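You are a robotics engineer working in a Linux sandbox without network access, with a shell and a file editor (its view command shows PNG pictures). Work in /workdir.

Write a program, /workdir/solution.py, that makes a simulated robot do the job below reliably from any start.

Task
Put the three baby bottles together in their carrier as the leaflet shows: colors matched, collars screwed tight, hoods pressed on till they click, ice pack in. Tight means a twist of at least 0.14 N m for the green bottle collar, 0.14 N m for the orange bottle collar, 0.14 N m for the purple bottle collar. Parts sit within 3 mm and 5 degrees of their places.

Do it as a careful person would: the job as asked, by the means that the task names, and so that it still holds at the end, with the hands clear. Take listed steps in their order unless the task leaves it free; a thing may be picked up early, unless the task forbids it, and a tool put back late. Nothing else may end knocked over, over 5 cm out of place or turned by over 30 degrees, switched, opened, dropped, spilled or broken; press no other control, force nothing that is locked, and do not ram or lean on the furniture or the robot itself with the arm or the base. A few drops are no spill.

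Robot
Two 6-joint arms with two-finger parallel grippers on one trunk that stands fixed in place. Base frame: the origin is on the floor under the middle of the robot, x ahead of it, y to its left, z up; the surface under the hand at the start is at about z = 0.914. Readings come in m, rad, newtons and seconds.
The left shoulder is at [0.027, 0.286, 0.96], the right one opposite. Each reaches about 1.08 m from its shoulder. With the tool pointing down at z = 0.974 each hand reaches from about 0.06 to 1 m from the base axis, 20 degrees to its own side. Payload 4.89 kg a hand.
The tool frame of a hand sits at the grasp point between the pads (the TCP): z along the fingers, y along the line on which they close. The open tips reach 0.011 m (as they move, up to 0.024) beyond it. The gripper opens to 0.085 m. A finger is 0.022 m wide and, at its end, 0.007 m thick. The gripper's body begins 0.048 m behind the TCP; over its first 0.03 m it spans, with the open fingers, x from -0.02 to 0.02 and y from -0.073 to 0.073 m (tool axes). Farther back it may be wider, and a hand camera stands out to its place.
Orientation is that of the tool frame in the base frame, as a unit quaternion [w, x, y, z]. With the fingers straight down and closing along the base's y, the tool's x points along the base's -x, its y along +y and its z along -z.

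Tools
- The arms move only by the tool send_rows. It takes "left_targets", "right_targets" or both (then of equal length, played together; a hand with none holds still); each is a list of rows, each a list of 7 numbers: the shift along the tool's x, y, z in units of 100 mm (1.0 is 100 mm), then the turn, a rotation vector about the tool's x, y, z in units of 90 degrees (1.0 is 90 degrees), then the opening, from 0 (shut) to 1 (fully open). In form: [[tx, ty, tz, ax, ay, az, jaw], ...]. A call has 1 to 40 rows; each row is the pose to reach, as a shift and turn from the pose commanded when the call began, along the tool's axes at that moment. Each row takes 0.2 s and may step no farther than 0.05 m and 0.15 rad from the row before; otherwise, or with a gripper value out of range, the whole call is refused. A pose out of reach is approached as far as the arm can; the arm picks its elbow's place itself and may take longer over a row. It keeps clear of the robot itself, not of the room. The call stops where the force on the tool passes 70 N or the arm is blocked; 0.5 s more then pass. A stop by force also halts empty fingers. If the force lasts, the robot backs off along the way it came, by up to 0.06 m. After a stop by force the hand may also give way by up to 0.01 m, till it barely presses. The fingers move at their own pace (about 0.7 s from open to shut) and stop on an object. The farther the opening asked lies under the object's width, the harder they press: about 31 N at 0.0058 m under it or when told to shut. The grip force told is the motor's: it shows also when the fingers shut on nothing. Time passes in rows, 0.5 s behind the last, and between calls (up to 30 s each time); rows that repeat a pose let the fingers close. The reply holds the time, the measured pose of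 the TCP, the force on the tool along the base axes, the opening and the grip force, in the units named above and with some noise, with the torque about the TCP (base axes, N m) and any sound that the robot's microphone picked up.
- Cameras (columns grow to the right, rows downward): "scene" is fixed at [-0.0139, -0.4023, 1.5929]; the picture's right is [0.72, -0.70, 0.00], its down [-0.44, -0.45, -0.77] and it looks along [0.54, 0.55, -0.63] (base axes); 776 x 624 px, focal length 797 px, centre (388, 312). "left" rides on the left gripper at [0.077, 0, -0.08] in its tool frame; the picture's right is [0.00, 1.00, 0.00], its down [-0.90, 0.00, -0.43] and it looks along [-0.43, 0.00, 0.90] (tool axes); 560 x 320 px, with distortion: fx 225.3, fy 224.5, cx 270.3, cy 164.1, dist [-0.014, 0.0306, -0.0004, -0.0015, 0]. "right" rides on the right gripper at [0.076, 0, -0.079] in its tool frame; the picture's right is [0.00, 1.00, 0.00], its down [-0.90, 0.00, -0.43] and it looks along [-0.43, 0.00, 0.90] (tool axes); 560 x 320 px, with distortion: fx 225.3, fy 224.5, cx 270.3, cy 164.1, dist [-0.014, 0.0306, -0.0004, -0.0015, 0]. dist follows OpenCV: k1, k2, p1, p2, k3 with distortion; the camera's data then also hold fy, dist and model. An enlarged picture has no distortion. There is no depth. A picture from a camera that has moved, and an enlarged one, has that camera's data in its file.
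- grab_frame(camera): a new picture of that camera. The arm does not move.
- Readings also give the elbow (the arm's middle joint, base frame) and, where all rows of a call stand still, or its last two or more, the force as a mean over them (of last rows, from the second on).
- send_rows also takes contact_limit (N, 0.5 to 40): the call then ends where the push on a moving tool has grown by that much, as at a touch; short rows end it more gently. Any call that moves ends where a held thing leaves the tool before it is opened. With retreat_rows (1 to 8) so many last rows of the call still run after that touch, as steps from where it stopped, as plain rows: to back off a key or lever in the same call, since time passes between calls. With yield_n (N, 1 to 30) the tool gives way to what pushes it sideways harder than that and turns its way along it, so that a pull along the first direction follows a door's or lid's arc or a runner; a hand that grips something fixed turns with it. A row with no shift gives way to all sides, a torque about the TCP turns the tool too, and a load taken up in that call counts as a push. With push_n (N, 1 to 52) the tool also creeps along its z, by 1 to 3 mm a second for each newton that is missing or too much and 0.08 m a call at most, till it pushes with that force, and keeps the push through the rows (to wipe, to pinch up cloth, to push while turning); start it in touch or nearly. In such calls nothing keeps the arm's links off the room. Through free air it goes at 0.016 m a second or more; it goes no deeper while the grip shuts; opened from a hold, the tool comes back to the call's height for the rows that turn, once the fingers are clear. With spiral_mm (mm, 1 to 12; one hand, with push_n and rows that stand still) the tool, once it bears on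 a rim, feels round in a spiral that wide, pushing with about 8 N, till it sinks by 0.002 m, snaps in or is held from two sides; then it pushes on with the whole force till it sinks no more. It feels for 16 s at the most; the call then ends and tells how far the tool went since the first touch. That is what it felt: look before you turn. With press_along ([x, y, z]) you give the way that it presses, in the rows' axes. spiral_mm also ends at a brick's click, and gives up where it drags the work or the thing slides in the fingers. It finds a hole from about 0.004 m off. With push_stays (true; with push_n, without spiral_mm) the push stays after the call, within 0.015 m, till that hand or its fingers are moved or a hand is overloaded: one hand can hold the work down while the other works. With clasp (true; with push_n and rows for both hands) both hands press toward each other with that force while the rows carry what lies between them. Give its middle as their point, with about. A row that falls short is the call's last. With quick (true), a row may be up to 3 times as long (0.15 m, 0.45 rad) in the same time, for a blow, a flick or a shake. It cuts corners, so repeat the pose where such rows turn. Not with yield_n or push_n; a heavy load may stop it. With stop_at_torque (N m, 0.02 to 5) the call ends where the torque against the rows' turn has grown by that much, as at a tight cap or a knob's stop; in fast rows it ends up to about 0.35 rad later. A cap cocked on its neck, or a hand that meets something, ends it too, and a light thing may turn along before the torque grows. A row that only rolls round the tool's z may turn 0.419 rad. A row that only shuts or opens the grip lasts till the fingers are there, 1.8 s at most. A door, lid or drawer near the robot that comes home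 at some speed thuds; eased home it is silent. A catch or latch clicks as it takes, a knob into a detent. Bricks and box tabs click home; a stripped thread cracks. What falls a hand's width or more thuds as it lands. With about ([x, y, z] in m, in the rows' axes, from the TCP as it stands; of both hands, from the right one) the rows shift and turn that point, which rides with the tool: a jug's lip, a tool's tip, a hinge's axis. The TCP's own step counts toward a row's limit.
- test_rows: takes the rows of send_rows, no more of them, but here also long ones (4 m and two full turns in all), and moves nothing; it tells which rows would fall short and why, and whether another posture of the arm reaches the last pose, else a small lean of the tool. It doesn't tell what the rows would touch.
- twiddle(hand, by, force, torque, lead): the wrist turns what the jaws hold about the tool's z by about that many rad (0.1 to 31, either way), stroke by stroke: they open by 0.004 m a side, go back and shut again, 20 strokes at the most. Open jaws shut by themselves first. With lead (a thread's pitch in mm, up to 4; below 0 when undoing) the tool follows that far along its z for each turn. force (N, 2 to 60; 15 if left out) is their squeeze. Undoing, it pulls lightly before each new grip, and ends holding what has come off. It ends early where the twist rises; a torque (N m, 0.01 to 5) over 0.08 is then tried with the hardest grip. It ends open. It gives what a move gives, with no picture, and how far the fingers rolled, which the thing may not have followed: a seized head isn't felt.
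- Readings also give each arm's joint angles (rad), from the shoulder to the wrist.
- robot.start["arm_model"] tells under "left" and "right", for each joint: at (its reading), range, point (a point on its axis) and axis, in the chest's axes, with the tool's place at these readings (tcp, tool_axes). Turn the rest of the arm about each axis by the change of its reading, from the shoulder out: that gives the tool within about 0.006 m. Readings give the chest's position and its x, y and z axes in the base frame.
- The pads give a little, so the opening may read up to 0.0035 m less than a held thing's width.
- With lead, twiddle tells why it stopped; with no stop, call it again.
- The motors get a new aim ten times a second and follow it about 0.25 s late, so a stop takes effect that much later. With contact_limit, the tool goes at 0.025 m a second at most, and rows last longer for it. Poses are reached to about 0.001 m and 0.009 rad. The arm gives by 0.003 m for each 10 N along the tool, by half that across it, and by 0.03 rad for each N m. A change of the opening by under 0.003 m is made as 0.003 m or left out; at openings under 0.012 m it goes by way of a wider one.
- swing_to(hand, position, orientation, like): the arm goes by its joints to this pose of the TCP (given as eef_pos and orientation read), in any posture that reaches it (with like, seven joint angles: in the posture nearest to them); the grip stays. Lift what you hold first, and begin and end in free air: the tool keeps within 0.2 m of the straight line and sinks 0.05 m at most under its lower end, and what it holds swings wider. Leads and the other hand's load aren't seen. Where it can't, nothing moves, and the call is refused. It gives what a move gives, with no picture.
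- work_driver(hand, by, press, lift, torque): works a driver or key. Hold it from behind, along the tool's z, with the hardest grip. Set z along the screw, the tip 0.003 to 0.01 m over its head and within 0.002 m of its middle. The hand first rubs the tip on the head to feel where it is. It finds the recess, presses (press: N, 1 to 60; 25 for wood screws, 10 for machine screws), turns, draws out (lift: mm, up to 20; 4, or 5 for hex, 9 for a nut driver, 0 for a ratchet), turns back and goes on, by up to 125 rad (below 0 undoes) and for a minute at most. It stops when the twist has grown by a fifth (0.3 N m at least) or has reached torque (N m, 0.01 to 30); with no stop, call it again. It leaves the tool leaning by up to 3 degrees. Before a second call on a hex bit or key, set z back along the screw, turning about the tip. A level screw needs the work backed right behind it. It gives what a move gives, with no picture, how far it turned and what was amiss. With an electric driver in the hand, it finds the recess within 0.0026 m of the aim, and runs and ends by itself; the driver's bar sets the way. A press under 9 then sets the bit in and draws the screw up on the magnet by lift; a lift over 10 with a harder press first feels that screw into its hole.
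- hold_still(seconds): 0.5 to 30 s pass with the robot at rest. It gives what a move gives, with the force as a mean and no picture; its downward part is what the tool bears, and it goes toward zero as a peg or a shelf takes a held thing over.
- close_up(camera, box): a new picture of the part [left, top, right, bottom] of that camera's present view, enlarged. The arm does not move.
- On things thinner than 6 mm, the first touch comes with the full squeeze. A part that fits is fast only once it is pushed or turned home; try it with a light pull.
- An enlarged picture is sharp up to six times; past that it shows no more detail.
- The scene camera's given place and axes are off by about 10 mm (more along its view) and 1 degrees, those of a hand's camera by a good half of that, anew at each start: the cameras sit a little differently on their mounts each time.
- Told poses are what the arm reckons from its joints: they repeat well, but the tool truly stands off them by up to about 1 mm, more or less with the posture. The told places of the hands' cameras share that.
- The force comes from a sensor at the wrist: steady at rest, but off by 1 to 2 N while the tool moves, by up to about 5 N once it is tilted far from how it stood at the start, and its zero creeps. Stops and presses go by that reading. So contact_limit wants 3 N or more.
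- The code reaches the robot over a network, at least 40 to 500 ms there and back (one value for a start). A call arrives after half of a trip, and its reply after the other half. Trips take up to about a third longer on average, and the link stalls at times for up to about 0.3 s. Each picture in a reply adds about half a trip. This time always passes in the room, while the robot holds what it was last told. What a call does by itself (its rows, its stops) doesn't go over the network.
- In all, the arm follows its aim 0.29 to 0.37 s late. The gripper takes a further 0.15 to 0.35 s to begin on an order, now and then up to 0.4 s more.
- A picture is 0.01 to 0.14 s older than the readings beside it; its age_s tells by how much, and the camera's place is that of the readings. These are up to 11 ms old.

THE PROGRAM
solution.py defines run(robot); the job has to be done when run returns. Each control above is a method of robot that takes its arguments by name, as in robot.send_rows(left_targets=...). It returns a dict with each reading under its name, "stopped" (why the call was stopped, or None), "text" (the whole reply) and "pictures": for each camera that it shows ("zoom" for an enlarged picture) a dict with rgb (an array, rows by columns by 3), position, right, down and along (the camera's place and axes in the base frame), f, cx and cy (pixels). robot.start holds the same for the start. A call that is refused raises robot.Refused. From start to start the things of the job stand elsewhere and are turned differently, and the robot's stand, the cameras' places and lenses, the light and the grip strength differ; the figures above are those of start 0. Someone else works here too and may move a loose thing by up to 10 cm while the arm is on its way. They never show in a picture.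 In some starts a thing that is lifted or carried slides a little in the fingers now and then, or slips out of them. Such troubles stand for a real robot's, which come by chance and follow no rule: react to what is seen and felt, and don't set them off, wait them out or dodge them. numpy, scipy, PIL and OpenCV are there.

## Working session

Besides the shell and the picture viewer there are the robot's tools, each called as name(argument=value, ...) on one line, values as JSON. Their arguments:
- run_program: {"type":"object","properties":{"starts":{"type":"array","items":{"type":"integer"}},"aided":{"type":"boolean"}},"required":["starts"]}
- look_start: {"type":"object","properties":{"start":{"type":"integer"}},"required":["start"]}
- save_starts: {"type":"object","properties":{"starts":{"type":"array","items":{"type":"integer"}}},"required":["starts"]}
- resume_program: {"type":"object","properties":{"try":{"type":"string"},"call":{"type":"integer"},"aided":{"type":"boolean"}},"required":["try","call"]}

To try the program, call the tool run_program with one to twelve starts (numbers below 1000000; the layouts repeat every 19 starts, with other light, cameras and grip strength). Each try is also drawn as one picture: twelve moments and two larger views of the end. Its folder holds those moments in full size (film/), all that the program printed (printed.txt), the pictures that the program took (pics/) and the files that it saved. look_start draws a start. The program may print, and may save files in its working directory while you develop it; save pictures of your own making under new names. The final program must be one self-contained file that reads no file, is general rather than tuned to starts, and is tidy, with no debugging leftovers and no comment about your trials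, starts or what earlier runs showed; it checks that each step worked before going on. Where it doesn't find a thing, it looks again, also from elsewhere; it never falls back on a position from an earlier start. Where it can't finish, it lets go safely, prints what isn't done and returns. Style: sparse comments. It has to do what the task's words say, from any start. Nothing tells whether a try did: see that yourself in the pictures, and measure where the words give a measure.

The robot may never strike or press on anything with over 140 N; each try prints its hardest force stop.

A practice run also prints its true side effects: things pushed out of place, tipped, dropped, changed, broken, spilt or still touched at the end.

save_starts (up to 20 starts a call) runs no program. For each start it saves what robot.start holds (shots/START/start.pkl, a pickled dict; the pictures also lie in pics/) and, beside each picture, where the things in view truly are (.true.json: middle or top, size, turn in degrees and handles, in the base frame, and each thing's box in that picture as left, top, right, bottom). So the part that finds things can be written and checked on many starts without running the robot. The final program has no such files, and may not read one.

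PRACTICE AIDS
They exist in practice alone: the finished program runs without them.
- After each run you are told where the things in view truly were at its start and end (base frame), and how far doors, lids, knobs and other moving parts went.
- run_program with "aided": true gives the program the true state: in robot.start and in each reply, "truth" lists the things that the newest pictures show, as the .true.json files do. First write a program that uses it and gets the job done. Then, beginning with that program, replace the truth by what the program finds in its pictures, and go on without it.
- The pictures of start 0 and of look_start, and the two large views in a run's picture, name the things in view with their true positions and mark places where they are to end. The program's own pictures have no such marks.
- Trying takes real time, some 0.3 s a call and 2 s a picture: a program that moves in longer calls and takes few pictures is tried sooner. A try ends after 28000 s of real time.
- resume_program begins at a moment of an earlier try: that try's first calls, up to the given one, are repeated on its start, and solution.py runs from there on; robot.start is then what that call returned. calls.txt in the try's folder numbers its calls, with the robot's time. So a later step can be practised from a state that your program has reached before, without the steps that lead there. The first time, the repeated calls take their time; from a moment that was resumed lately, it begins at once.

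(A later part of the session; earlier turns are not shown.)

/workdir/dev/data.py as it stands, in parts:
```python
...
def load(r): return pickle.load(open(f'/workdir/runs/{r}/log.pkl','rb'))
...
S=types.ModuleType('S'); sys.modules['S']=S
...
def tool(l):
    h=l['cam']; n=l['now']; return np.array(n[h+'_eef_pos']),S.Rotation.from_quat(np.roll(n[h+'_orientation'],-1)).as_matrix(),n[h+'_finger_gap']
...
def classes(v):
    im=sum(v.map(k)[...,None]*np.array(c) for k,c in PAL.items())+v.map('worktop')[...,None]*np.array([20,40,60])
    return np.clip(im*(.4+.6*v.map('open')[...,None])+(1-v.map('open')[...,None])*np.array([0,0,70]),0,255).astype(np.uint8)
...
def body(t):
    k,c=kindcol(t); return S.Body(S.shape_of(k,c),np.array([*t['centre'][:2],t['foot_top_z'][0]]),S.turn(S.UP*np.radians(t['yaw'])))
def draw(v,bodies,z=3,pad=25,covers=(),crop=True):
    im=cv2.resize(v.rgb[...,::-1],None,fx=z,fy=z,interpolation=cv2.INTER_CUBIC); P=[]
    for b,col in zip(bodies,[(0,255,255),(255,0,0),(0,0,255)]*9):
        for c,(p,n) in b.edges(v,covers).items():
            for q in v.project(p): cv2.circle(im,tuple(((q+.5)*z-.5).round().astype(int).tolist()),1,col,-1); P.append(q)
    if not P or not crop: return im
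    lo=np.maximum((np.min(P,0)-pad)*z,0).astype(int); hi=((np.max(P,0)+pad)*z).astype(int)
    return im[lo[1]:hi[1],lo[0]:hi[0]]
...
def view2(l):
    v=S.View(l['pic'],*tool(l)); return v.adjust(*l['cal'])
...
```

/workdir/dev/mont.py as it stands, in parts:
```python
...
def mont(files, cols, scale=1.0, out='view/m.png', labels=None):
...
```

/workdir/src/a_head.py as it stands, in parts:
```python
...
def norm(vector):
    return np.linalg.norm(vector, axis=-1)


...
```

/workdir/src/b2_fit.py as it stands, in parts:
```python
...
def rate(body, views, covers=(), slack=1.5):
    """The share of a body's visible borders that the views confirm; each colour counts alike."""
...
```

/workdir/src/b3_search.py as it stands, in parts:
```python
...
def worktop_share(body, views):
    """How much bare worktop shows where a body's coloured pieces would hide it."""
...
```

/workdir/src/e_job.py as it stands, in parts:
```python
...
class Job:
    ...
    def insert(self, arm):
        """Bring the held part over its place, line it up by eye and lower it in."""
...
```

```bash
cd /workdir; cat src/d_world.py
```

```text
@dataclass(frozen=True)
class Kind:
    width: float  # between the pads
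    opening: float  # to pass round it
    tips: tuple  # heights over its foot where the fingertips may end
    entry: float  # height of its foot before it meets anything in the carrier
    seat: float  # height of its foot once it is set in place
    slack: float  # how far above that it may seem to come to rest
    trust: float  # the least score at which it counts as seen
    tilts: tuple  # degrees at which it can lie


KINDS = {
    "bottle": Kind(0.051, 0.075, (0.055, 0.02), 0.950, 0.920, 0.008, 0.18, (90, 180)),
    "vent": Kind(0.0148, 0.046, (0.0885,), 1.030, 0.945, 0.003, 0.45, (81,)),
    "nipple": Kind(0.0245, 0.050, (0.004,), 1.044, 1.032, 0.003, 0.36, (109,)),
    "collar": Kind(0.044, 0.062, (0.001, -0.005), 1.073, 1.025, 0.003, 0.45, (90, 180)),
    "hood": Kind(0.043, 0.062, (0.003, -0.004), 1.073, 1.0364, 0.0015, 0.45, (90, 112, 180)),
    "ice pack": Kind(0.0195, 0.038, (0.055,), 1.035, 0.919, 0.008, 0.4, (90,)),
    "carrier": Kind(0, 0, (), 0, TABLE, 0, 0.33, ()),
}
CARRIER_TOP = 0.950
RACK_FLOOR = 0.928
CELL = 0.002
MARGINS = ((0, 9.0), (2, 2.0), (4, 0.8), (7, 0.3))  # in cells, with the cost of coming closer


@dataclass(eq=False)
class Part:
    kind: str
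    colour: str
    well: str = ""
    body: Body = None
    lost: bool = True
    placed: bool = False
    sunk: float = 0.0

    def __post_init__(self):
        self.spec = KINDS[self.kind]
        self.shape = shape_of(self.kind, self.colour)

    def __str__(self):
        return f"{self.well} {self.kind}".strip()

    def showing(self, body):
        """The body without what a rack or a bottle hides of it."""
        hidden = self.kind == "vent" and body.tilt < 0.4
        return Body(self.shape[2 * hidden:], body.pos, body.rot)

    def rests(self, tipped):
        if self.kind == "carrier":
            return resting(self.shape, headings(18))
        if self.kind == "ice pack":
            ways = [np.eye(3)] + [turn([np.pi / 2, 0, 0]), turn([0, np.pi / 2, 0])] * tipped
            return resting(self.shape, [heading @ way for way in ways for heading in headings(10, np.pi)])
        bodies = resting(self.shape, [np.eye(3)], RACK_FLOOR if self.kind == "vent" else TABLE)
        ways = [heading @ turn([0, np.radians(tilt), 0]) for tilt in self.spec.tilts * tipped
                for heading in headings(1 if tilt == 180 else 16)]
        return [self.showing(body) for body in bodies + resting(self.shape, ways)]

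    def freedom(self, body):
        turns = self.kind in ("carrier", "ice pack") or 0.2 < body.tilt < 3
        return sliding(0.02, 0.3 * turns)

    def tidied(self, body):
        """The whole body, with a level y axis if it is round."""
        axis = body.rot[:, 2]
        if self.kind in ("carrier", "ice pack"):
            return Body(self.shape, body.pos, body.rot, body.score)
        rot = turn(np.arctan2(axis[1], axis[0]) * UP) @ turn([0, body.tilt, 0])
        return Body(self.shape, body.pos, rot, body.score)

    def grips(self):
        """Ways to hold it: cost, tool pose and width."""
        body, width = self.body, self.spec.width
        if self.kind == "ice pack":
            yield from self.pack_grips()
            return
        pitches = np.radians([0, -10, 10, -20] if body.tilt < 0.1 else np.arange(-170, 21, 5))
        sides = np.arange(24) * np.pi / 12 if abs(np.sin(body.tilt)) < 0.5 else (0, np.pi)
        for side, pitch, tips, bite in product(sides, pitches, self.spec.tips, (0.014, 0.008, 0.004)):
            rot = body.rot @ down(side, pitch)
            if rot[2, 2] < -0.7 and (pitch or bite == 0.008):
                point = body.at(UP * (tips + bite * abs(np.cos(pitch)) + 0.011 * abs(np.sin(pitch))))
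                cost = 3 * abs(pitch) - 30 * bite + (tips != self.spec.tips[0])
                yield cost, point - (fingertip(width) - bite) * rot[:, 2], rot, width
        if body.tilt > 1 and self.kind != "vent":
            yield from self.pinches()

    def pinches(self):
        """Holds that only serve to lift it out of a tight spot."""
        points = np.concatenate(self.body.hulls())
        tips = max(points[:, 2].min() + 0.003, points[:, 2].max() - 0.036)
        for heading in headings(24):
            low, high = (points @ heading).min(0), (points @ heading).max(0)
            width = high[1] - low[1]
            if width < 0.075:
                yield 10, at_height(heading @ (low + high) / 2, tips + fingertip(width)), heading @ down(), width

    def pack_grips(self):
        """Standing, it is held near one end, so that the hand passes between two hoods."""
        body, width = self.body, self.spec.width
        flat = abs(body.rot[2, 1]) > 0.7
        if body.rot[2, 2] ** 2 > 0.9:
            for side in (0, np.pi):
                rot = body.rot @ down(side) if body.rot[2, 2] > 0 else body.rot @ turn([np.pi, 0, 0]) @ down(side)
                yield 0, body.middle + 0.039 * rot[:, 0] - (0.0175 + fingertip(width)) * rot[:, 2], rot, width
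            return
        width = 0.0745 if flat else width
        for side, pitch, out, bite in product((1, -1), (0.25, 0.35, 0.45, 0.55), (0.02, 0.035), (0.006, 0.003, 0)):
            across = side * body.rot[:, 2 if flat else 1]
            rot = down(np.arctan2(across[1], across[0]) - np.pi / 2, pitch)
            ahead = unit(at_height(rot[:, 2], 0))
            point = body.middle - out * ahead if flat else body.middle + out * UP - 0.015 * ahead
            yield 1 - pitch - 30 * bite, point - (fingertip(width) - bite) * rot[:, 2], rot, width

    def stances(self, closing):
        """Directions in its own frame that may point up when it is put down, each with a cost."""
        if self.kind == "ice pack":
            axes = [(cost, axis) for cost, axis in ((0, UP), (6, np.eye(3)[0])) if abs(axis @ closing) < 0.5]
            return [(cost, sign * axis) for cost, axis in axes for sign in (1, -1)]
        lying = [(8, self.body.rot[2])] * bool(self.body.tilt > 1)
        if self.kind == "vent":
            return lying
        slants = (0, 0.1) if self.kind == "bottle" else (0, 0.15, 0.3)
        tilts = [(3 * slant, slant) for slant in slants] + [(6, np.radians(self.spec.tilts[0]))]
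        return [(cost, turn(sign * tilt * closing) @ UP) for cost, tilt in tilts for sign in (1, -1)] + lying


def cells(points):
    return ((points[..., :2] - WORK_AREA[0]) / CELL).astype(np.int32)


def disc(radius):
    return cv2.getStructuringElement(cv2.MORPH_ELLIPSE, (2 * radius + 1,) * 2)


@cache
def hand_points(opening):
    """Points all over the hand while it opens from a hold."""
    body = np.array([(0.038 * np.cos(a), 0.043 * np.sin(a), z) for a in np.arange(8) * np.pi / 4 for z in (-0.078, -0.3)])
    camera = np.array(list(product((0.03, 0.098), (-0.022, 0.022), (-0.065, -0.105))))
    hulls = finger_hulls(opening) + finger_hulls(opening - 0.008) + [body, camera]
    pairs = np.array([pair for hull in hulls for pair in combinations(hull, 2)])
    return np.linspace(pairs[:, 0], pairs[:, 1], 9).reshape(-1, 3)


class World:
    """What is known of the things on the worktop."""

    def __init__(self):
        self.carrier = Part("carrier", "orange")
        self.parts = [Part(kind, {"vent": "teal", "nipple": "pale"}.get(kind, well), well)
                      for kind in ("bottle", "vent", "nipple", "collar", "hood") for well in COLOURS]
        self.parts.append(Part("ice pack", "blue"))
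        self.plane = grid(*WORK_AREA, CELL, TABLE)
        self.rack = []
        self.leaflet = np.zeros(self.plane.shape[:2], np.float32)

    def part(self, kind, well):
        return next(part for part in self.parts if (part.kind, part.well) == (kind, well))

    def seat(self, part):
        carrier = self.carrier.body
        spot = [0.078 * (COLOURS.index(part.well) - 1), -0.016] if part.well else [0, 0.0465]
        return Body(part.shape, at_height(carrier.at(np.r_[spot, 0]), part.spec.seat - part.sunk), carrier.rot)

    def bodies(self, but=()):
        return [(part, self.seat(part) if part.placed else part.body) for part in [self.carrier] + self.parts
                if part not in but and (part.placed or not part.lost)]

    def covers(self):
        return [hull for part in self.parts if part.placed for hull in self.seat(part).hulls()]

    def beneath(self, part, body):
        """The carrier and the placed parts under a body, if that is over the part's place."""
        if part is self.carrier or self.carrier.lost or norm((self.seat(part).middle - body.middle)[:2]) > 0.025:
            return []
        return [self.carrier] + [other for other in self.parts if other.placed and other.well == part.well]

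    def clashes(self, part, body):
        """Whether a body would stand where another thing does."""
        others = self.bodies(but=[part] + self.beneath(part, body))
        heights = self.heights([hull for _, other in others for hull in other.hulls()])
        return sample(heights, cells(body.middle)) > np.concatenate(body.hulls())[:, 2].min() + 0.008

    def askew(self, part, views):
        """Bodies that sit crooked or high on a part's place, best first."""
        seat = part.showing(self.seat(part))
        twists = [np.r_[lift * UP, heading @ [0, 0.15, 0]] for lift, heading in product((0.005, 0.015, 0.03), headings(4))]
        freedom = loose(0.003, 0.1, 0.1 * (part.kind == "ice pack"))
        return sorted((examine(seat.moved(twist, seat.middle), views, freedom) for twist in twists), key=lambda body: -body.score)

    def identify(self, part, views, tipped=False):
        """Look for a part in some views; True if it was found."""
        rests = part.rests(tipped)
        if tipped and part is not self.carrier:
            rests += [Body(rest.shape, rest.pos + (CARRIER_TOP - TABLE) * UP, rest.rot) for rest in rests]
        bodies = search(rests, part.colour, views, part.freedom, 40 if tipped else 14)
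        if part.body and self.beneath(part, part.body):
            bodies = sorted(bodies + self.askew(part, views), key=lambda body: -body.score)
        for body in bodies:
            if body.score > part.spec.trust and (part is self.carrier or not self.clashes(part, body)):
                part.body, part.lost = part.tidied(body), False
                return True
        return False

    def note_rack(self):
        feet = [part.body.pos for part in self.parts if part.kind == "vent" and not part.lost and part.body.tilt < 0.4]
        if len(feet) > 1:
            first, last = max(combinations(feet, 2), key=lambda pair: norm(pair[0] - pair[1]))
            heading = turn(np.arctan2(*(last - first)[1::-1]) * UP)
            self.rack = Body([block("pale", (-90, 90), (-27, 27), (0, 100))], at_height((first + last) / 2, TABLE), heading).hulls()

    def note_leaflet(self, views):
        """The largest patch of the worktop that is hidden in all views lies under the leaning leaflet."""
        seen = [view.sees(self.plane) for view in views]
        bare = [mask & (sample(view.map("worktop"), view.project(self.plane)) > 0.5) for view, mask in zip(views, seen)]
        known = (cv2.dilate(self.relief(), disc(14)) > 0) | (self.plane[..., 1] < -0.42)
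        hidden = cv2.morphologyEx((np.any(seen, 0) & ~np.any(bare, 0) & ~known).astype(np.uint8), cv2.MORPH_OPEN, disc(3))
        count, labels, stats, _ = cv2.connectedComponentsWithStats(cv2.morphologyEx(hidden, cv2.MORPH_CLOSE, disc(5)))
        if count > 1:
            patch = self.plane[labels == 1 + np.argmax(stats[1:, cv2.CC_STAT_AREA])]
            cv2.fillConvexPoly(self.leaflet, cv2.convexHull(cells(patch)), 1.0)
            self.leaflet *= TABLE + np.minimum(0.02 + 1.8 * CELL * np.cumsum(self.leaflet, 1), 0.24)

    def heights(self, hulls):
        heights = np.zeros_like(self.leaflet)
        for hull in sorted(hulls, key=lambda hull: hull[:, 2].max()):
            cv2.fillConvexPoly(heights, cv2.convexHull(cells(hull)), float(hull[:, 2].max()))
        return heights

    def relief(self, but=()):
        """How high things stand over each cell of the worktop."""
        hulls = [hull for _, body in self.bodies(but) for hull in body.hulls()]
        return np.maximum(self.heights(hulls + self.rack), self.leaflet)

    def crowding(self, but):
        """A function that rates how close some points come to the things around; the lowest may brush them."""
        relief = self.relief(but)
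        reliefs = [(cv2.dilate(relief, disc(margin)), cost) for margin, cost in MARGINS]

        def cost_of(points):
            column, row = np.clip(cells(points), 0, np.array(relief.shape[::-1]) - 1).T
            lowest = points[:, 2].min()
            if lowest < TABLE + 0.0003 or np.any(relief[row, column] > np.maximum(points[:, 2], lowest + 0.035)):
                return np.inf
            return next((cost for heights, cost in reliefs if np.any(heights[row, column] > points[:, 2])), 0.0)
        return cost_of

    def free_spots(self, near, but):
        """Roomy places on the worktop, the handiest first."""
        room = cv2.distanceTransform((self.relief(but) == 0).astype(np.uint8), cv2.DIST_L2, 5)[::15, ::15] * CELL
        spots = self.plane[::15, ::15]
        cost = norm(spots - near) - 6 * np.minimum(room, 0.085)
        roomy = (room > 0.045) & np.all(np.abs(spots - [0.52, 0.1, TABLE]) < [0.135, 0.41, 1], -1)
        return spots[roomy][np.argsort(cost[roomy])]
```

```bash
cd /workdir; sed -n 1,290p src/e_job.py
```

```text
CLEAR = 1.125  # an empty hand passes over everything at this height
SQUEEZE, RELEASE = 0.006, 0.018
TWIST = 0.19
SWING_SPOT = np.array([0.42, 0.3, 1.25])
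WAITING = np.array([0.45, -0.14, 1.15]), down(0.6)
ZONES = {"left": np.array([0.49, 0.38, 0]), "right": np.array([0.49, -0.06, 0])}
# Place, yaw, pitch and roll of the views that are taken round a spot.
SURVEY = (((0, 0, 1.24), 0, 0, 0), ((0.02, 0.03, 1.2), 1.4, 0, 0), ((-0.04, -0.09, 1.18), 0.2, 0, -0.35),
          ((0.02, -0.02, 1.21), -1.4, 0, 0), ((-0.04, 0.06, 1.19), -0.2, -0.15, 0.35))


def yaw_of(rot):
    return np.arctan2(-rot[0, 1], rot[1, 1])


class Job:
    def __init__(self, robot):
        self.rig = Rig(robot)
        self.left, self.right = Arm(self.rig, "left"), Arm(self.rig, "right")
        self.world = World()
        self.undone = {}

    def use(self, arm):
        (self.right if arm is self.left else self.left).park()
        return arm

    def arm_for(self, point):
        return self.use(self.left if point[1] > 0.18 else self.right)

    def arms_for(self, part, point):
        """Both arms; first one that reaches straight over the part's place, else the one on the point's side."""
        over = at_height(self.world.seat(part).pos, 1.11)
        arms = (self.left, self.right) if point[1] > 0.18 else (self.right, self.left)
        return sorted(arms, key=lambda arm: not arm.reaches(over, self.facing()))

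    def facing(self, yaw=0.0):
        """Pointing down, with the camera over the carrier's labels."""
        return down(yaw_of(self.world.carrier.body.rot) + np.pi / 2 + yaw)

    # Looking

    def look_round(self, arm, spot):
        views = []
        spot = at_height(np.clip(spot, [0.42, -0.52, 0], [0.62, 0.5, 0]), 0)
        for place, *angles in SURVEY:
            arm.travel(spot + place, down(*angles), place[2])
            views.append(arm.look())
        return views

    def survey(self):
        pictures = self.rig.robot.start["pictures"]
        first = {arm: arm.view(pictures[arm.side]) for arm in (self.right, self.left)}
        views = []
        for arm, view in first.items():
            own = [view] + self.look_round(self.use(arm), ZONES[arm.side])
            arm.camera = calibrate(own, ZONES[arm.side] + [0.03, -0.04 * (arm is self.left), 0])
            views += [view.adjust(*arm.camera) for view in own]
        world = self.world
        for part in [world.carrier] + world.parts[::-1]:
            world.identify(part, views)
        world.note_rack()
        world.note_leaflet(views)
        if world.carrier.lost:
            self.seek(world.carrier)

    def seek(self, part, arm=None):
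        """Look round where a part was last, then all over the worktop."""
        part.lost = True
        spots = [np.array([0.5, y, 0]) for y in (0.18, 0.42, -0.06, -0.28, -0.5)]
        if part.body is not None:
            spots = [part.body.middle] + sorted(spots, key=lambda spot: norm(spot - part.body.pos))
        for spot in spots:
            if arm is None or arm.sign * spot[1] > -0.2:
                if self.world.identify(part, self.look_round(arm or self.arm_for(spot), spot), tipped=True):
                    return
        raise DeadEnd(f"the {part} was not found")

    def follow(self, part, arm):
        """Measure a loose part anew; how far it is from where it was thought to be, or None if it is gone."""
        if arm.rot[2, 2] > -0.92:  # the camera would look too flatly along the worktop
            return 0.0
        view = arm.look()
        body = part.showing(part.body)
        near = fit(body, [view], 0.1 * part.freedom(body), body.middle, reaches=(4, 3, 2))
        seen = fit(body, [view], part.freedom(body), body.middle)
        if advantage(seen, near, view) < 0.25:
            seen = near
        if seen.score > 0.65 * part.spec.trust and worktop_share(seen, [view]) < 0.3:
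            part.body = part.tidied(seen)
            return norm(seen.middle - body.middle) + 0.03 * norm(turn_between(body.rot, seen.rot))
        glare = part.colour == "pale" and worktop_share(body, [view]) < 0.2
        return 0.0 if glare else None

    def follow_carrier(self, arm, view):
        """Measure the carrier anew; False if it was not where it had been."""
        carrier, before = self.world.carrier, self.world.carrier.body
        seen = fit(before, [view], sliding(0.01, 0.1), covers=self.world.covers())
        if seen.score < carrier.spec.trust:
            self.seek(carrier, arm)
            return False
        carrier.body = seen
        return norm(seen.pos - before.pos) < 0.008

    def locate(self, part, view):
        """Where the axis of a placed part is."""
        return fit(self.world.seat(part), [view], sliding(0.001 if part.kind == "bottle" else 0.002), reaches=(4, 3, 2)).pos

    def target(self, part, view, guide="bottle"):
        """Where a part belongs; what goes on a bottle follows that bottle or its collar."""
        seat = self.world.seat(part)
        if part.kind not in ("bottle", "ice pack"):
            seat.pos = at_height(self.locate(self.world.part(guide, part.well), view), seat.pos[2])
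        return seat

    def measure_hold(self, arm, view):
        """Find out how the part sits in the fingers, and whether it has slid."""
        self.check_hold(arm)
        across, closing, along = arm.rot.T
        pads, view.covers = arm.pos + 0.012 * along, []
        shifts = np.c_[[0.002 * closing, 0.001 * UP, 0.002 * across], np.zeros((3, 3))]
        freedom = np.vstack([shifts * [[1], [1], [0.15]], np.r_[0, 0, 0, 0.05 * closing]])
        best = before = arm.caught.carried(arm.pos, arm.rot)
        steady = fit(before, [view], freedom[:2], reaches=(4, 3, 2))
        lead = 0.4 if arm.part.kind == "ice pack" else 0.15
        for drop, swing in product(np.arange(0, 0.026, 0.005), (0, -0.15, 0.15, -0.3, 0.3)):
            guess = steady.moved(np.r_[-drop * UP, swing * closing], pads)
            slid = fit(guess, [view], freedom[:3 + bool(swing)], pads, reaches=(4, 2))
            gain = advantage(slid, steady, view) - 0.35 * bool(swing)
            if gain > lead and (swing or before.pos[2] - slid.pos[2] > arm.part.spec.slack + 0.0015):
                best, lead = slid, gain
        seen = fit(best, [view], shifts[::2], reaches=(4, 3, 2))
        arm.caught, arm.held = best.within(arm.pos, arm.rot), seen.within(arm.pos, arm.rot)
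        view.covers = seen.hulls()

    # Handling

    def check_hold(self, arm):
        if arm.read("grasp_force") < 3 or arm.gap < arm.opening + 0.0015:
            raise Trouble(f"the {arm.part} is not in the hand")

    def choose(self, arm, options, but, crowded=False):
        """The cheapest of some (cost, pos, rot, opening, ...) that the arm reaches with room for the hand."""
        crowding = self.world.crowding(but)
        best, least = None, 40
        for cost, pos, rot, opening, *rest in sorted(options, key=lambda option: option[0]):
            if cost >= least:
                break
            cost += 0 if crowded else crowding(pos + hand_points(opening) @ rot.T)
            if cost < least and arm.reaches(pos, rot) and arm.reaches(pos + 0.012 * UP, rot):
                cost += 5 * crowding(arm.links(pos, rot))
                if cost < least:
                    best, least = (pos, rot, opening, *rest), cost
        return best

    def plan_grip(self, arm, part):
        own, choices = np.concatenate(part.body.hulls()), []
        for cost, pos, rot, width in part.grips():
            local = (own - pos) @ rot
            if not np.any((local[:, 2] < -0.046) & (np.abs(local[:, 0]) < 0.03)):
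                for extra, opening in ((0, max(part.spec.opening, width + 0.015)), (2.5, width + 0.008)):
                    choices.append((cost + extra + 0.4 * abs(yaw_of(rot)), pos, rot, min(opening, 0.085), width))
        return self.choose(arm, choices, [part] + self.world.beneath(part, part.body))

    def take(self, part):
        """Grip a part, looking at it from above and again between the fingers."""
        for _ in range(5):
            if part.lost:
                self.seek(part)
            plans = ((arm, self.plan_grip(arm, part)) for arm in self.arms_for(part, part.body.pos))
            arm, grip = next((plan for plan in plans if plan[1]), (None, None))
            if arm is None:
                raise DeadEnd(f"there is no room to grip the {part}")
            pos, rot, opening, width = grip
            hold = part.body.within(pos, rot)
            self.use(arm).opening = opening
            arm.travel(pos + 0.07 * UP, rot, CLEAR)
            shift = self.follow(part, arm)
            part.lost = shift is None
            if part.lost or shift > 0.012:
                continue
            pos, rot = hold.frame_for(part.body)
            arm.settle(pos + 0.04 * UP, arm.lean(pos + 0.04 * UP, rot))
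            touched = arm.feel(pos, rot) and arm.pos[2] > pos[2] + 0.002
            shift = self.follow(part, arm)
            if touched or shift is None or shift > 0.004:
                part.lost = touched or shift is None
                continue
            arm.grip(width - SQUEEZE)
            part.lost = True
            if arm.read("grasp_force") > 3 and abs(arm.gap - width) < 0.0035:
                hold.pos = hold.pos + (part.body.within(arm.pos, arm.rot).middle - hold.middle) * [1, 0, 1]
                arm.part, arm.caught, arm.held = part, hold, hold
                return arm
            arm.grip(opening)
        raise DeadEnd(f"the {part} could not be gripped")

    def carry_height(self, arm):
        """A height at which the held part passes over everything, even if it is turned upright."""
        tallest = max([1.03] + [hull[:, 2].max() for hull in self.world.covers()])
        offsets = arm.pos - np.concatenate(arm.load.hulls())
        return max(CLEAR, tallest + 0.03 + (offsets[:, 2] if arm.load.tilt < 0.2 else norm(offsets)).max())

    def lower(self, arm, pos, rot, limit=5):
        """Lower the held part till it bears; how far above pos that was."""
        if not arm.reaches(arm.pos, rot):
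            arm.feel(pos + 0.012 * UP, arm.lean(pos + 0.012 * UP, rot))
        arm.feel(pos - 0.014 * UP, rot, limit)
        self.check_hold(arm)
        return arm.pos[2] - pos[2]

    def release(self, arm):
        if arm.held is not None:
            arm.part.body = arm.load
        arm.part = arm.held = None
        arm.grip(arm.opening + RELEASE)

    def set_down(self, arm):
        """Put the held part down as nearly upright as the grip allows, or else back where it was."""
        part = arm.part
        spots = self.world.free_spots((arm.load.middle + self.world.seat(part).middle) / 2, [part])[:8]
        opening = arm.opening + RELEASE
        options = [(12, *arm.held.frame_for(part.body), opening, part.body)]
        for cost, top in part.stances(arm.held.rot[1]):
            stance = Rotation.align_vectors([UP], [top])[0].as_matrix()
            for rest, (rank, spot) in product(resting(part.shape, [heading @ stance for heading in headings(12)]), enumerate(spots)):
                body = Body(part.shape, rest.pos + at_height(spot - rest.middle, 0), rest.rot)
                pos, rot = arm.held.frame_for(body)
                if rot[2, 2] < -0.2:
                    effort = 0.1 * rank + 0.4 * abs(yaw_of(rot)) * (rot[2, 2] < -0.9) - arm.outward(pos, rot)
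                    options.append((cost + effort, pos, rot, opening, body))
        choice = self.choose(arm, options, [part])
        if choice is None:
            raise Trouble(f"there is no room to put the {part} down")
        pos, rot, _, body = choice
        arm.travel(pos + 0.07 * UP, rot, self.carry_height(arm) + 0.04)
        self.measure_hold(arm, arm.look())
        pos, rot = arm.held.frame_for(body)
        arm.move(pos + 0.025 * UP, rot, step=0.02)
        self.lower(arm, pos, rot)
        self.release(arm)
        arm.move(arm.pos + 0.07 * UP, rot, step=0.015, rest=1)

    def plan_seat(self, arm, seat):
        part = arm.part
        options = []
        for heading in headings(2 if part.kind == "ice pack" else 24):
            for flip in (np.eye(3), turn([np.pi, 0, 0]))[:1 + (part.kind == "ice pack")]:
                body = Body(seat.shape, seat.pos, seat.rot @ heading @ flip)
                body.pos = body.pos + seat.middle - body.middle
                pos, rot = arm.held.frame_for(body)
                if rot[2, 2] < -0.2:
                    cost = 0.5 * abs(wrap(yaw_of(rot) - yaw_of(self.facing()))) - 1.5 * arm.outward(pos, rot)
                    options.append((cost, pos, rot, arm.opening + RELEASE, body))
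        choice = self.choose(arm, options, [part] + self.world.beneath(part, seat), crowded=part.kind == "ice pack")
        if choice is None:
            raise Trouble(f"the hand cannot bring the {part} to its place")
        return choice[3].within(seat.pos, seat.rot)

    def insert(self, arm):
        """Bring the held part over its place, line it up by eye and lower it in."""
        part, spec = arm.part, arm.part.spec
        seat = self.world.seat(part)
        guide = "collar" if part.kind == "hood" else "bottle"
        way = self.plan_seat(arm, seat)
        lifts = [self.carry_height(arm) - arm.held.frame_for(way.carried(seat.pos, seat.rot))[0][2], spec.entry + 0.01 - spec.seat]
        for _ in range(4):
            for lift in lifts:
                pos, rot = arm.held.frame_for(way.carried(seat.pos, seat.rot))
                far = norm((pos - arm.pos)[:2]) > 0.02
                arm.travel(pos + lift * UP, rot, self.carry_height(arm) if far else 0)
                view = arm.look()
                self.measure_hold(arm, view)
                steady = self.follow_carrier(arm, view)
                seat = self.target(part, view, guide) if steady else self.world.seat(part)
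            if not steady:
                continue
            pos, rot = arm.held.frame_for(way.carried(seat.pos, seat.rot))
            over = pos + (spec.entry + 0.004 - spec.seat) * UP
            arm.settle(over, arm.lean(over, rot))
            self.rig.clicked = False
            short = self.lower(arm, pos, rot)
            if short > spec.slack:
                short = self.lower(arm, pos, rot, limit=9)
            if short > spec.slack and rot[2, 2] < -0.95:
                arm.rows(np.zeros((3, 6)), push_n=8, spiral_mm=4)
                short = self.lower(arm, at_height(arm.pos, pos[2]), arm.rot)
            if -0.012 < short < spec.slack + 0.0025:
                self.release(arm)
                return
            arm.rise(over[2] + 0.006)
```

```bash
cd /workdir; sed -n 291,530p src/e_job.py; cat dev/data.py dev/t_w.py dev/odd.py
```

```text
        raise Trouble(f"the {part} did not go into its place")

    def confirm(self, arm, part):
        """Draw back and see that the part has stayed in its place."""
        spot, facing = (arm.pos, arm.rot) if part.kind == "ice pack" else (self.world.seat(part).pos, self.facing())
        height = 1.115 if arm.rot[2, 2] < -0.95 else 1.14
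        arm.travel(at_height(spot, height), facing, height)
        view = arm.look()
        self.follow_carrier(arm, view)
        part.placed = self.seated(part, self.target(part, view), view)
        if not part.placed:
            raise Trouble(f"the {part} did not stay in its place")

    def seated(self, part, seat, view):
        if part.kind == "nipple":  # it is hard to see on the bottle, but it hides the vent
            return sample(view.map("teal"), view.project(seat.at(np.outer([0.001, 0.011], UP)))).max() < 0.5
        seen = fit(part.showing(seat), [view], sliding(0.003), reaches=(5, 3, 2))
        if part.kind == "ice pack":  # either end, or both, may be caught on the rim
            for lift, tilt in ((0.015, 0.3), (0.015, -0.3), (0.031, 0)):
                guess = seat.moved(np.r_[lift * UP, tilt * seat.rot[:, 1]], seat.middle)
                if advantage(fit(guess, [view], loose(0.003, 0.05), guess.middle, (5, 3, 2)), seen, view) > 0.3:
                    return False
        return seen.score > 0.6 * part.spec.trust and norm(seen.pos - seat.pos) < 0.0035

    def install(self, part):
        """Bring a part to its place, starting over if it gets away."""
        part.lost, part.placed = part.lost or part.placed, False
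        for _ in range(5):
            try:
                arm = self.take(part)
                arm.rise(self.carry_height(arm))
                arm.rows(np.zeros((1, 6)))
                self.measure_hold(arm, arm.look())
                upright = abs(arm.held.rot[2, 2]) if part.kind == "ice pack" else -arm.held.rot[2, 2]
                if upright > (0.5 if part.kind == "vent" else 0.9):
                    self.insert(arm)
                    self.confirm(arm, part)
                    return
                self.set_down(arm)
            except DeadEnd:
                raise
            except Trouble as trouble:
                print(f"{part}: {trouble}")
            finally:
                self.let_go()
        raise Trouble("it could not be put in its place")

    def let_go(self):
        """Put down whatever is still held, and note where a fallen part was last."""
        for arm in (self.left, self.right):
            if arm.held is not None:
                try:
                    self.rig.call("hold_still", seconds=1.5)
                    self.check_hold(arm)
                    self.set_down(arm)
                except Trouble:
                    self.release(arm)

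    # Collars and hoods

    def run_down(self, collar):
        """Spin a collar down its thread till it bears."""
        arm = self.use(self.arms_for(collar, collar.body.pos)[0])
        grip = at_height(self.over_bottle(arm, collar), 1.046)
        arm.move(grip, self.facing(), step=0.02)
        turned = 0.0
        for _ in range(7):
            arm.roll(arm.sign * arm.joints[5] - 2.5)
            arm.settle(grip, down(yaw_of(arm.rot)))
            arm.grip(collar.spec.width - SQUEEZE)
            gripped, before = abs(arm.gap - collar.spec.width) < 0.003, arm.joints[5]
            bears = gripped and arm.roll(5, rate=0.15, push_n=9, stop_at_torque=0.07)["stopped"]
            turned += abs(arm.joints[5] - before)
            arm.grip(0.058)
            arm.go(grip)
            if turned > (9 if bears else 17) or not gripped:
                break
        arm.roll(arm.sign * arm.joints[5])
        arm.rise(1.11)
        if not gripped:
            raise Trouble("it is not on its bottle")
        collar.sunk = 0.005

    def over_bottle(self, arm, part):
        """Hover over a part's bottle and return where its axis is."""
        arm.opening = 0.06
        for _ in range(3):
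            arm.travel(at_height(self.world.seat(part).pos, 1.11), self.facing(), 1.11)
            view = arm.look()
            if self.follow_carrier(arm, view):
                return self.target(part, view).pos
        raise Trouble("the carrier keeps moving")

    def hold_bottle(self, well):
        """Take a bottle in the left hand, from the front, so that it cannot spin."""
        arm, bottle = self.left, self.world.part("bottle", well)
        options = []
        for skew in (0, 0.1, -0.1):
            rot = level(yaw_of(self.facing(skew)), 0.1)
            low = at_height(self.world.seat(bottle).pos, 0.98) - 0.008 * rot[:, 2]
            lower = arm.chain.solve(low, rot, [0.4, 0, 2.2, 0.6, -2, 0])
            upper = None if lower is None else arm.chain.solve(low + 0.16 * UP, rot, lower)
            if upper is not None:
                options.append((min(abs(np.sin(lower[4])), abs(np.sin(upper[4])), 0.6) - 0.3 * abs(skew), low, rot, upper))
        if not options:
            raise Trouble("its bottle cannot be held")
        _, low, rot, joints = max(options, key=lambda option: option[0])
        arm.opening = 0.064
        if arm.joints[4] > 0:
            self.use(arm).travel(SWING_SPOT, down(), SWING_SPOT[2])
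            arm.swing(low + 0.21 * UP, rot, joints)
        if not arm.go(low + 0.16 * UP, rot) or arm.feel(low, rot, limit=8):
            raise Trouble("the hand did not get round its bottle")
        arm.grip(0)
        if abs(arm.gap - bottle.spec.width) > 0.004:
            raise Trouble("its bottle was not caught")

    def leave_bottle(self):
        if self.left.pos[2] < 1.13:
            self.left.grip(0.064)
            self.left.go(at_height(self.left.pos, 1.14), step=0.02)

    def stand_down(self):
        arm = self.left
        if arm.joints[4] < 0:
            self.leave_bottle()
            arm.go(at_height(arm.pos, 1.19))
            arm.swing(SWING_SPOT, down(), arm.chain.home)

    def tighten(self, collar):
        for again in range(3):
            try:
                if again:
                    self.stand_down()
                    self.over_bottle(self.use(self.right), collar)
                self.right.travel(*WAITING, 1.15)
                self.hold_bottle(collar.well)
                self.twist(self.right, collar)
                return
            except DeadEnd:
                raise
            except Trouble as trouble:
                print(f"{collar}: {trouble}")
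            finally:
                self.right.grip(0.06)
                self.right.travel(*WAITING, 1.15)
                self.leave_bottle()
        raise Trouble("it did not come tight")

    def twist(self, arm, collar):
        """Turn a collar in small steps till the wrist feels the twist that is wanted."""
        arm.opening = 0.06
        arm.travel(at_height(self.world.seat(collar).pos, 1.11), self.facing(1.3), 1.11)
        axis = at_height(self.locate(collar, arm.look()), 1.031)
        ways = (self.facing(1.3) @ turn([0, -pitch, 0]) for pitch in np.arange(0, 0.31, 0.05))
        rot = next((way for way in ways if arm.reaches(axis - 0.012 * way[:, 2], way)), None)
        if rot is None:
            raise Trouble("it is out of reach")
        pos = axis - 0.012 * rot[:, 2]
        arm.move(pos + 0.025 * UP, rot, step=0.02)
        if arm.feel(pos, rot) and arm.pos[2] > pos[2] + 0.004:
            raise Trouble("the hand did not get round it")
        for _ in range(9):
            idle = np.mean([arm.rows(np.zeros((2, 6)))["right_wrist_torque"][2] for _ in range(2)])
            arm.grip(0)
            if abs(arm.gap - collar.spec.width) > 0.004:
                raise Trouble("it was not caught")
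            twists = [0.0]
            while wrap(yaw_of(rot) - yaw_of(arm.rot)) < 0.8 and len(twists) < 30:
                step = np.interp(twists[-1], (0.04, 0.08, 0.15), (0.1, 0.04, 0.02)) if len(twists) > 2 else 0.02
                arm.go(rot=turn(-step * UP) @ arm.rot)
                twists.append(arm.read("wrist_torque")[2] - idle)
                if np.mean(twists[-2:]) > TWIST or twists[-1] > TWIST + 0.03:
                    return
            arm.grip(0.06)
            arm.settle(pos, rot)
        raise DeadEnd("it keeps turning")

    def press(self, hood):
        """Push a hood down with the shut fingers till it clicks."""
        arm = self.use(self.arms_for(hood, hood.body.pos)[0])
        facing = self.facing()
        top = at_height(self.world.seat(hood).pos, 1.099)
        arm.travel(top + 0.02 * UP, facing, top[2] + 0.02)
        arm.grip(0)
        arm.feel(top, facing, limit=4)
        for force in (20, 35, 50):
            arm.rows(np.zeros((8, 6)), push_n=force)
            if self.rig.clicked:
                break
        arm.rise(CLEAR)
        if not self.rig.clicked:
            raise Trouble("it did not click")

    # The whole job

    def stage(self, kind, *steps):
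        """Do some steps on each part of a kind; one that fails gets a second turn after the others."""
        broken = {part.well for part in self.undone}
        waiting = [part for part in self.world.parts if part.kind == kind and part.well not in broken]
        for part in waiting + waiting:
            if part in waiting:
                try:
                    for step in steps:
                        step(part)
                    waiting.remove(part)
                    self.undone.pop(part, None)
                except Trouble as trouble:
                    self.undone[part] = trouble

    def assemble(self):
        self.survey()
        for kind in ("bottle", "vent", "nipple"):
            self.stage(kind, self.install)
        self.stage("collar", self.install, self.run_down)
        self.stage("collar", self.tighten)
        self.stand_down()
        self.stage("hood", self.install, self.press)
        self.stage("ice pack", self.install)

    def finish(self):
        self.let_go()
        self.stand_down()
        self.left.park()
        self.right.park()


def run(robot):
    job = Job(robot)
    for work in (job.assemble, job.finish):
        try:
            work()
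        except Trouble as trouble:
            print(f"Stopped: {trouble}")
    for part in job.world.parts:
        if part in job.undone or not part.placed:
            print(f"Not done: {part} ({job.undone.get(part, 'not reached')})")
import pickle,glob,numpy as np,sys,re
sys.path.insert(0,'/workdir/dev'); sys.path.insert(0,'/workdir')
from mont import mont
np.set_printoptions(precision=2,suppress=True,linewidth=200)
RUNS=['013_start3']+[f'014_start{s}' for s in (0,1,2,4,5,6,7,9,12,14,15,18)]
def load(r): return pickle.load(open(f'/workdir/runs/{r}/log.pkl','rb'))
def bgr(l): return l['pic']['rgb'][...,::-1].copy()
import types,os,time
S=types.ModuleType('S'); sys.modules['S']=S
exec(compile(''.join(open(f).read() for f in sorted(glob.glob('/workdir/src/[a-e]*.py'))),'src','exec'),S.__dict__)
def tool(l):
    h=l['cam']; n=l['now']; return np.array(n[h+'_eef_pos']),S.Rotation.from_quat(np.roll(n[h+'_orientation'],-1)).as_matrix(),n[h+'_finger_gap']
def view(l,cal=None):
    v=S.View(l['pic'],*tool(l))
    return v.adjust(*cal[l['cam']]) if cal else v
def cal(r,L=None):
    f=f'/workdir/dev/cache/{r}.cal'
    if not os.path.exists(f):
        os.makedirs('/workdir/dev/cache',exist_ok=True); L=L or load(r); c={}
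        for h,m in (('left',(.52,.3,0)),('right',(.5,-.06,0))):
            c[h]=S.calibrate([view(l) for l in L if l['tag'] in('survey','start') and l['cam']==h][:6],np.array(m))
        pickle.dump(c,open(f,'wb'))
    return pickle.load(open(f,'rb'))
PAL=dict(green=(0,255,0),orange=(0,128,255),purple=(255,0,200),teal=(255,255,0),blue=(255,0,0),pale=(200,200,200))
def classes(v):
    im=sum(v.map(k)[...,None]*np.array(c) for k,c in PAL.items())+v.map('worktop')[...,None]*np.array([20,40,60])
    return np.clip(im*(.4+.6*v.map('open')[...,None])+(1-v.map('open')[...,None])*np.array([0,0,70]),0,255).astype(np.uint8)
KINDS={'travel bottle':'bottle','vent':'vent','nipple':'nipple','collar':'collar','hood':'hood','ice':'ice pack','carrier':'carrier'}
def kindcol(t):
    k=[v for n,v in KINDS.items() if n in t['name']][0]
    return k,{'vent':'teal','nipple':'pale','ice pack':'blue','carrier':'pale'}.get(k,t['name'].split()[0])
def body(t):
    k,c=kindcol(t); return S.Body(S.shape_of(k,c),np.array([*t['centre'][:2],t['foot_top_z'][0]]),S.turn(S.UP*np.radians(t['yaw'])))
def draw(v,bodies,z=3,pad=25,covers=(),crop=True):
    im=cv2.resize(v.rgb[...,::-1],None,fx=z,fy=z,interpolation=cv2.INTER_CUBIC); P=[]
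    for b,col in zip(bodies,[(0,255,255),(255,0,0),(0,0,255)]*9):
        for c,(p,n) in b.edges(v,covers).items():
            for q in v.project(p): cv2.circle(im,tuple(((q+.5)*z-.5).round().astype(int).tolist()),1,col,-1); P.append(q)
    if not P or not crop: return im
    lo=np.maximum((np.min(P,0)-pad)*z,0).astype(int); hi=((np.max(P,0)+pad)*z).astype(int)
    return im[lo[1]:hi[1],lo[0]:hi[0]]
import cv2
def view2(l):
    v=S.View(l['pic'],*tool(l)); return v.adjust(*l['cal'])
def heldbody(l):
    n,p,R=l['held']; w,_,k=n.partition(' ') if n!='ice pack' else ('','',n)
    c={'vent':'teal','nipple':'pale','ice pack':'blue'}.get(k,w); return S.Body(S.shape_of(k,c),p,R).carried(*tool(l)[:2])
from fake import *
def job2(r):
    L=load(r); cal={l['cam']:l['cal'] for l in L if 'cal' in l}
    ls=[l for l in L if (l['tag'].endswith('survey') or l['tag']=='start') and l['cam']!='scene']; vs=[view(l,cal) for l in ls]
    class R: start=pickle.load(open(f'/workdir/shots/{int(r.split("start")[1])%19}/start.pkl','rb'))
    J=S.Job(R); W=J.world
    for p in [W.carrier]+W.parts[::-1]: W.identify(p,vs)
    W.note_rack(); W.note_leaflet(vs); return J,L
if __name__=='__main__':
    J,L=job2('017_start47'); W=J.world
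    for p in W.parts[:13]: p.placed=True
    P=W.part('hood','orange'); P.lost=True; vs=[view2(l) for l in L if 533<l['n']<=550]; print(W.identify(P,vs,True))
    cr=W.crowding([P]); pts=np.concatenate([S.hand_points(g) for g in (.062,.043)])
    for c,pos,rot,w in P.grips(): print(round(c,2),pos*1e3,rot[:,2],rot[:,0],cr(pos+pts@rot.T),[a.reaches(pos,rot) for a in (J.left,J.right)],J.right.reaches(pos,rot) and cr(J.right.links(pos,rot)))
    cv2.imwrite('/tmp/a.png',np.hstack([draw(v,[P.body],z=1,crop=False) for v in vs[:3]]))
import sys,re,glob
for d in sorted(glob.glob(f'/workdir/runs/{sys.argv[1]}*')):
    print('==',d.split('/')[-1]); last=None; k=0; name=''; T=[]
    for l in open(d+'/trace.txt'):
        l=re.sub(r' +',' ',l.strip()).replace('true tilt','tt').replace('measure_hold','mh').replace('; the commanded pose is now the measured one','')
        w=l.split(); odd=True
        if len(w)<3: continue
        e=re.search(r'err \[([^\]]*)\]',l); e=[float(x) for x in e.group(1).split()] if e else [0,0,0]
        big=max(map(abs,e[:2]))>3.5 or abs(e[2])>4
        if w[2]=='follow': odd=big or 'None' in l or float(w[w.index('shift')+1])>3.5
        elif w[2]=='mh': odd=big or abs(float(w[w.index('pitch')+1]))>3
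        elif w[2]=='lower': odd=abs(float(w[4]))>3
        elif w[2]=='take': name=' '.join(w[3:5]); odd='lean 0' not in l
        elif w[2]=='confirm': odd=big
        elif w[2]=='follow_carrier': odd=w[3]=='False' or float(w[4])<.43
        elif w[2]=='tighten': T.append(l[l.index('['):].replace(' ','').replace('0.','.')); odd=False
        elif w[2] in('roll','run_down','hold_bottle','press','survey') or 'heard: snap' in l: odd=False
        if odd:
            k+=1
            if k<=int(sys.argv[2]): print(' ',(l+(' <'+name if w[2] in('mh','lower') else ''))[:170])
    print('  tq',*T)
```

```bash
cd /workdir; cat dev/mont.py; python dev/odd.py 020 0; grep -n "nipple" runs/020_start70/trace.txt | cut -c1-150 | head -30
cat > /tmp/t1.py <<'E'
import sys; sys.path.insert(0,'/workdir/dev')
from data import *
ims=[]
for r,ns,key in (('020_start70',(180,206,230),'nipple'),('020_start69',(189,),'nipple'),('020_start62',(592,),'orange bottle hood')):
    L=load(r)
    for l in L:
        if l['n'] in ns:
            v=view2(l); p=tool(l)[0]
            c=[t for t in l['truth'] if key in t['name']]
            print(r,l['n'],l['tag'],p,[(t['name'],t['centre'],t['tilt']) for t in c])
            t=min(c,key=lambda t:np.linalg.norm(np.array(t['centre'])-p)); b=body(t)
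            print('  score',S.rate(b,[v]),'share',S.worktop_share(b,[v]))
            ims.append(draw(v,[b],z=1,crop=False)); ims.append(classes(v))
mont(ims,2,out='/tmp/a.png')
E
python /tmp/t1.py
```

```text
import sys, numpy as np, cv2
def mont(files, cols, scale=1.0, out='view/m.png', labels=None):
    ims=[cv2.imread(f) if isinstance(f,str) else f for f in files]
    ims=[cv2.resize(i,None,fx=scale,fy=scale,interpolation=cv2.INTER_AREA if scale<1 else cv2.INTER_CUBIC) for i in ims]
    h=max(i.shape[0] for i in ims); w=max(i.shape[1] for i in ims)
    rows=(len(ims)+cols-1)//cols
    M=np.zeros((rows*h,cols*w,3),np.uint8)
    for k,i in enumerate(ims):
        r,c=divmod(k,cols); M[r*h:r*h+i.shape[0],c*w:c*w+i.shape[1]]=i
        lab=labels[k] if labels else (files[k].split('/')[-1] if isinstance(files[k],str) else str(k))
        cv2.putText(M,str(lab),(c*w+4,r*h+14),0,0.45,(0,255,255),1)
    cv2.imwrite(out,M)
if __name__=='__main__':
    mont(sys.argv[4:],int(sys.argv[2]),float(sys.argv[3]),sys.argv[1])
== 020_start61
  tq [.16,.17,.18,.19] [.08,.1,.14,.13,.15,.17,.17,.18,.17,.18,.19,.21,.24] [.14,.17,.19,.18,.2,.21]
== 020_start62
  tq [.08,.11,.12,.15,.16,.16,.18,.17,.2,.21] [.03,.01,.04,.02,.03,.01,.03,.02,.01,.0,.01,-.02,.0,-.02,.0,.01,.01,.01,.01,.0,.01,-.01,.0,.02,.0,.02,.01,.02,.01,.01,-.01,.0,.05,.08,.11,.1,.12,.15,.14,.16,.18,.17] [.08,.1,.11,.15,.17,.17,.18,.18,.13,.2,.21]
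== 020_start63
  tq [.14,.17,.19,.04,.22,.27] [.15,.15,.18,.19,.2,.2] [.19,.2,.2,.2,.2,.23]
== 020_start64
  tq [.15,.15,.16,.18,.19,.05,.05,.27] [.25,.26] [.15,.14,.18,.2,.2,.21,.24,.24]
== 020_start65
  tq [.13,.15,.16,.02,.22] [.15,.01,.22] [.18,.18,.19]
== 020_start66
  tq [.21,.23] [.13,.04,.2,.2,.23] [.19,.18,.2,.2,.22,.22,.24,.26]
== 020_start67
  tq [.15,.14,.16,.15,.16,.18,.19,.19,.21] [.07,.15,.15,.17,.18,.17,.19,.2,.21,.22] [.09,.13,.13,.15,.16,.18,.2,.21]
== 020_start68
  tq [.08,.03,.17,.21,.22] [.11,.13,.13,.14,.05,.03,.04,.03,.06,.55] [.22,.22]
== 020_start69
  tq [.01,.0,.01,.01,.01,.0,.0,.0,.0,.0,.01,.0,.0,.04,.07,.09,.11,.11,.13,.14,.15,.16,.17,.18] [.01,.0,.01,.01,.01,.02,.0,.0,.01,.0,.01,.0,.0,-.01,.0,.06,.07,.09,.11,-.01,.17,.19] [.1,.12,.13,.14,.16,.17,.18]
== 020_start70
  tq [.09,.09,.06,.18,.03,.26] [.14,.17,.18,.2,.19,.21,.24]
50: 241.1 #177 follow green nipple shift 1.1 0.83 err [ 1.1 -0.1  0.3] true tilt 0
51: 245.2 #180 follow green nipple shift None 0.83 err [ 1.1 -0.1  0.3] true tilt 0
52: 270.1 #196 identify green nipple True [428.1 -22.  934.3] tilt 0 score 0.79 err [0.1 0.  0.3] true tilt 0
53: 282.1 #201 follow green nipple shift 0.8 0.83 err [ 0.9 -0.   0.3] true tilt 0
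54: 288.2 #206 follow green nipple shift None 0.83 err [ 0.9 -0.   0.3] true tilt 0
55: 313.4 #222 identify green nipple True [427.9 -21.9 934.3] tilt 0 score 0.78 err [-0.1  0.1  0.3] true tilt 0
56: 325.5 #227 follow green nipple shift 1.0 0.83 err [ 0.9 -0.1  0.3] true tilt 0
57: 329.5 #230 follow green nipple shift None 0.83 err [ 0.9 -0.1  0.3] true tilt 0
58: 354.7 #246 identify green nipple True [427.9 -21.9 934.3] tilt 0 score 0.77 err [-0.1  0.1  0.3] true tilt 0
59: 366.9 #251 follow green nipple shift 1.0 0.83 err [ 0.9 -0.2  0.3] true tilt 0
60: 373.1 #256 follow green nipple shift None 0.83 err [ 0.9 -0.2  0.3] true tilt 0
61: 398.3 #272 identify green nipple True [427.9 -22.1 934.3] tilt 0 score 0.79 err [-0.1 -0.1  0.3] true tilt 0
62: 412.0 #277 follow green nipple shift 0.9 0.83 err [ 0.8 -0.3  0.3] true tilt 0
63: 418.4 #282 follow green nipple shift None 0.83 err [ 0.8 -0.3  0.3] true tilt 0
64: 418.4 #282    TROUBLE in take the green nipple could not be gripped
65: 430.6 #287 follow orange nipple shift 0.4 0.83 err [ 0.3 -0.2  0.3] true tilt 0
66: 436.9 #292 follow orange nipple shift 0.3 0.73 err [ 0.4 -0.4  0.3] true tilt 0
67: 439.3 #293 take orange nipple right gap 0.0248 19.8 yaw 0.27 lean 0
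72: 455.3 #308 confirm orange nipple err [0.4 1.6 0.3] true tilt 0
73: 461.8 #313 follow purple nipple shift 0.3 0.84 err [ 0.1 -0.3  0.3] true tilt 0
74: 465.8 #316 follow purple nipple shift 0.3 0.76 err [ 0.1 -0.1  0.3] true tilt 0
75: 468.2 #317 take purple nipple right gap 0.0245 19.2 yaw -0.01 lean 0
80: 484.3 #332 confirm purple nipple err [-0.6 -0.9  0.3] true tilt 0
81: 502.8 #347 identify green nipple True [427.9 -21.9 934.3] tilt 0 score 0.79 err [-0.1  0.1  0.3] true tilt 0
82: 514.5 #352 follow green nipple shift 1.1 0.83 err [ 1.  -0.   0.3] true tilt 0
83: 520.8 #357 follow green nipple shift None 0.83 err [ 1.  -0.   0.3] true tilt 0
84: 546.1 #373 identify green nipple True [428.  -21.9 934.3] tilt 0 score 0.79 err [0.  0.1 0.3] true tilt 0
85: 557.6 #378 follow green nipple shift 0.9 0.83 err [ 0.8 -0.4  0.3] true tilt 0
86: 564.0 #383 follow green nipple shift None 0.83 err [ 0.8 -0.4  0.3] true tilt 0
87: 589.2 #399 identify green nipple True [427.9 -22.  934.3] tilt 0 score 0.78 err [-0.1 -0.   0.3] true tilt 0
020_start70 180 follow<take<install [ 0.43 -0.02  0.94] [('bottle nipple', [0.428, -0.022, 0.934], 0), ('bottle nipple', [0.543, -0.059, 0.934], 0), ('bottle nipple', [0.568, -0.002, 0.934], 0)]
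  score 0.524033038357171 share 0.40753958
020_start70 206 follow<take<install [ 0.43 -0.02  0.94] [('bottle nipple', [0.428, -0.022, 0.934], 0), ('bottle nipple', [0.543, -0.059, 0.934], 0), ('bottle nipple', [0.568, -0.002, 0.934], 0)]
  score 0.5273625406058633 share 0.4437475
020_start70 230 follow<take<install [ 0.43 -0.02  0.94] [('bottle nipple', [0.428, -0.022, 0.934], 0), ('bottle nipple', [0.543, -0.059, 0.934], 0), ('bottle nipple', [0.568, -0.002, 0.934], 0)]
  score 0.4956421182405939 share 0.39331982
020_start69 189 follow<take<install [ 0.41 -0.01  0.94] [('bottle nipple', [0.406, -0.005, 0.934], 0), ('bottle nipple', [0.542, -0.001, 0.934], 0), ('bottle nipple', [0.597, 0.008, 0.934], 0)]
  score 0.3768546801286882 share 0.37799552
020_start62 592 follow<take<install [ 0.66 -0.19  0.94] [('orange bottle hood', [0.662, -0.189, 0.937], 0)]
  score 0.49049533300315695 share 0.37565404
```

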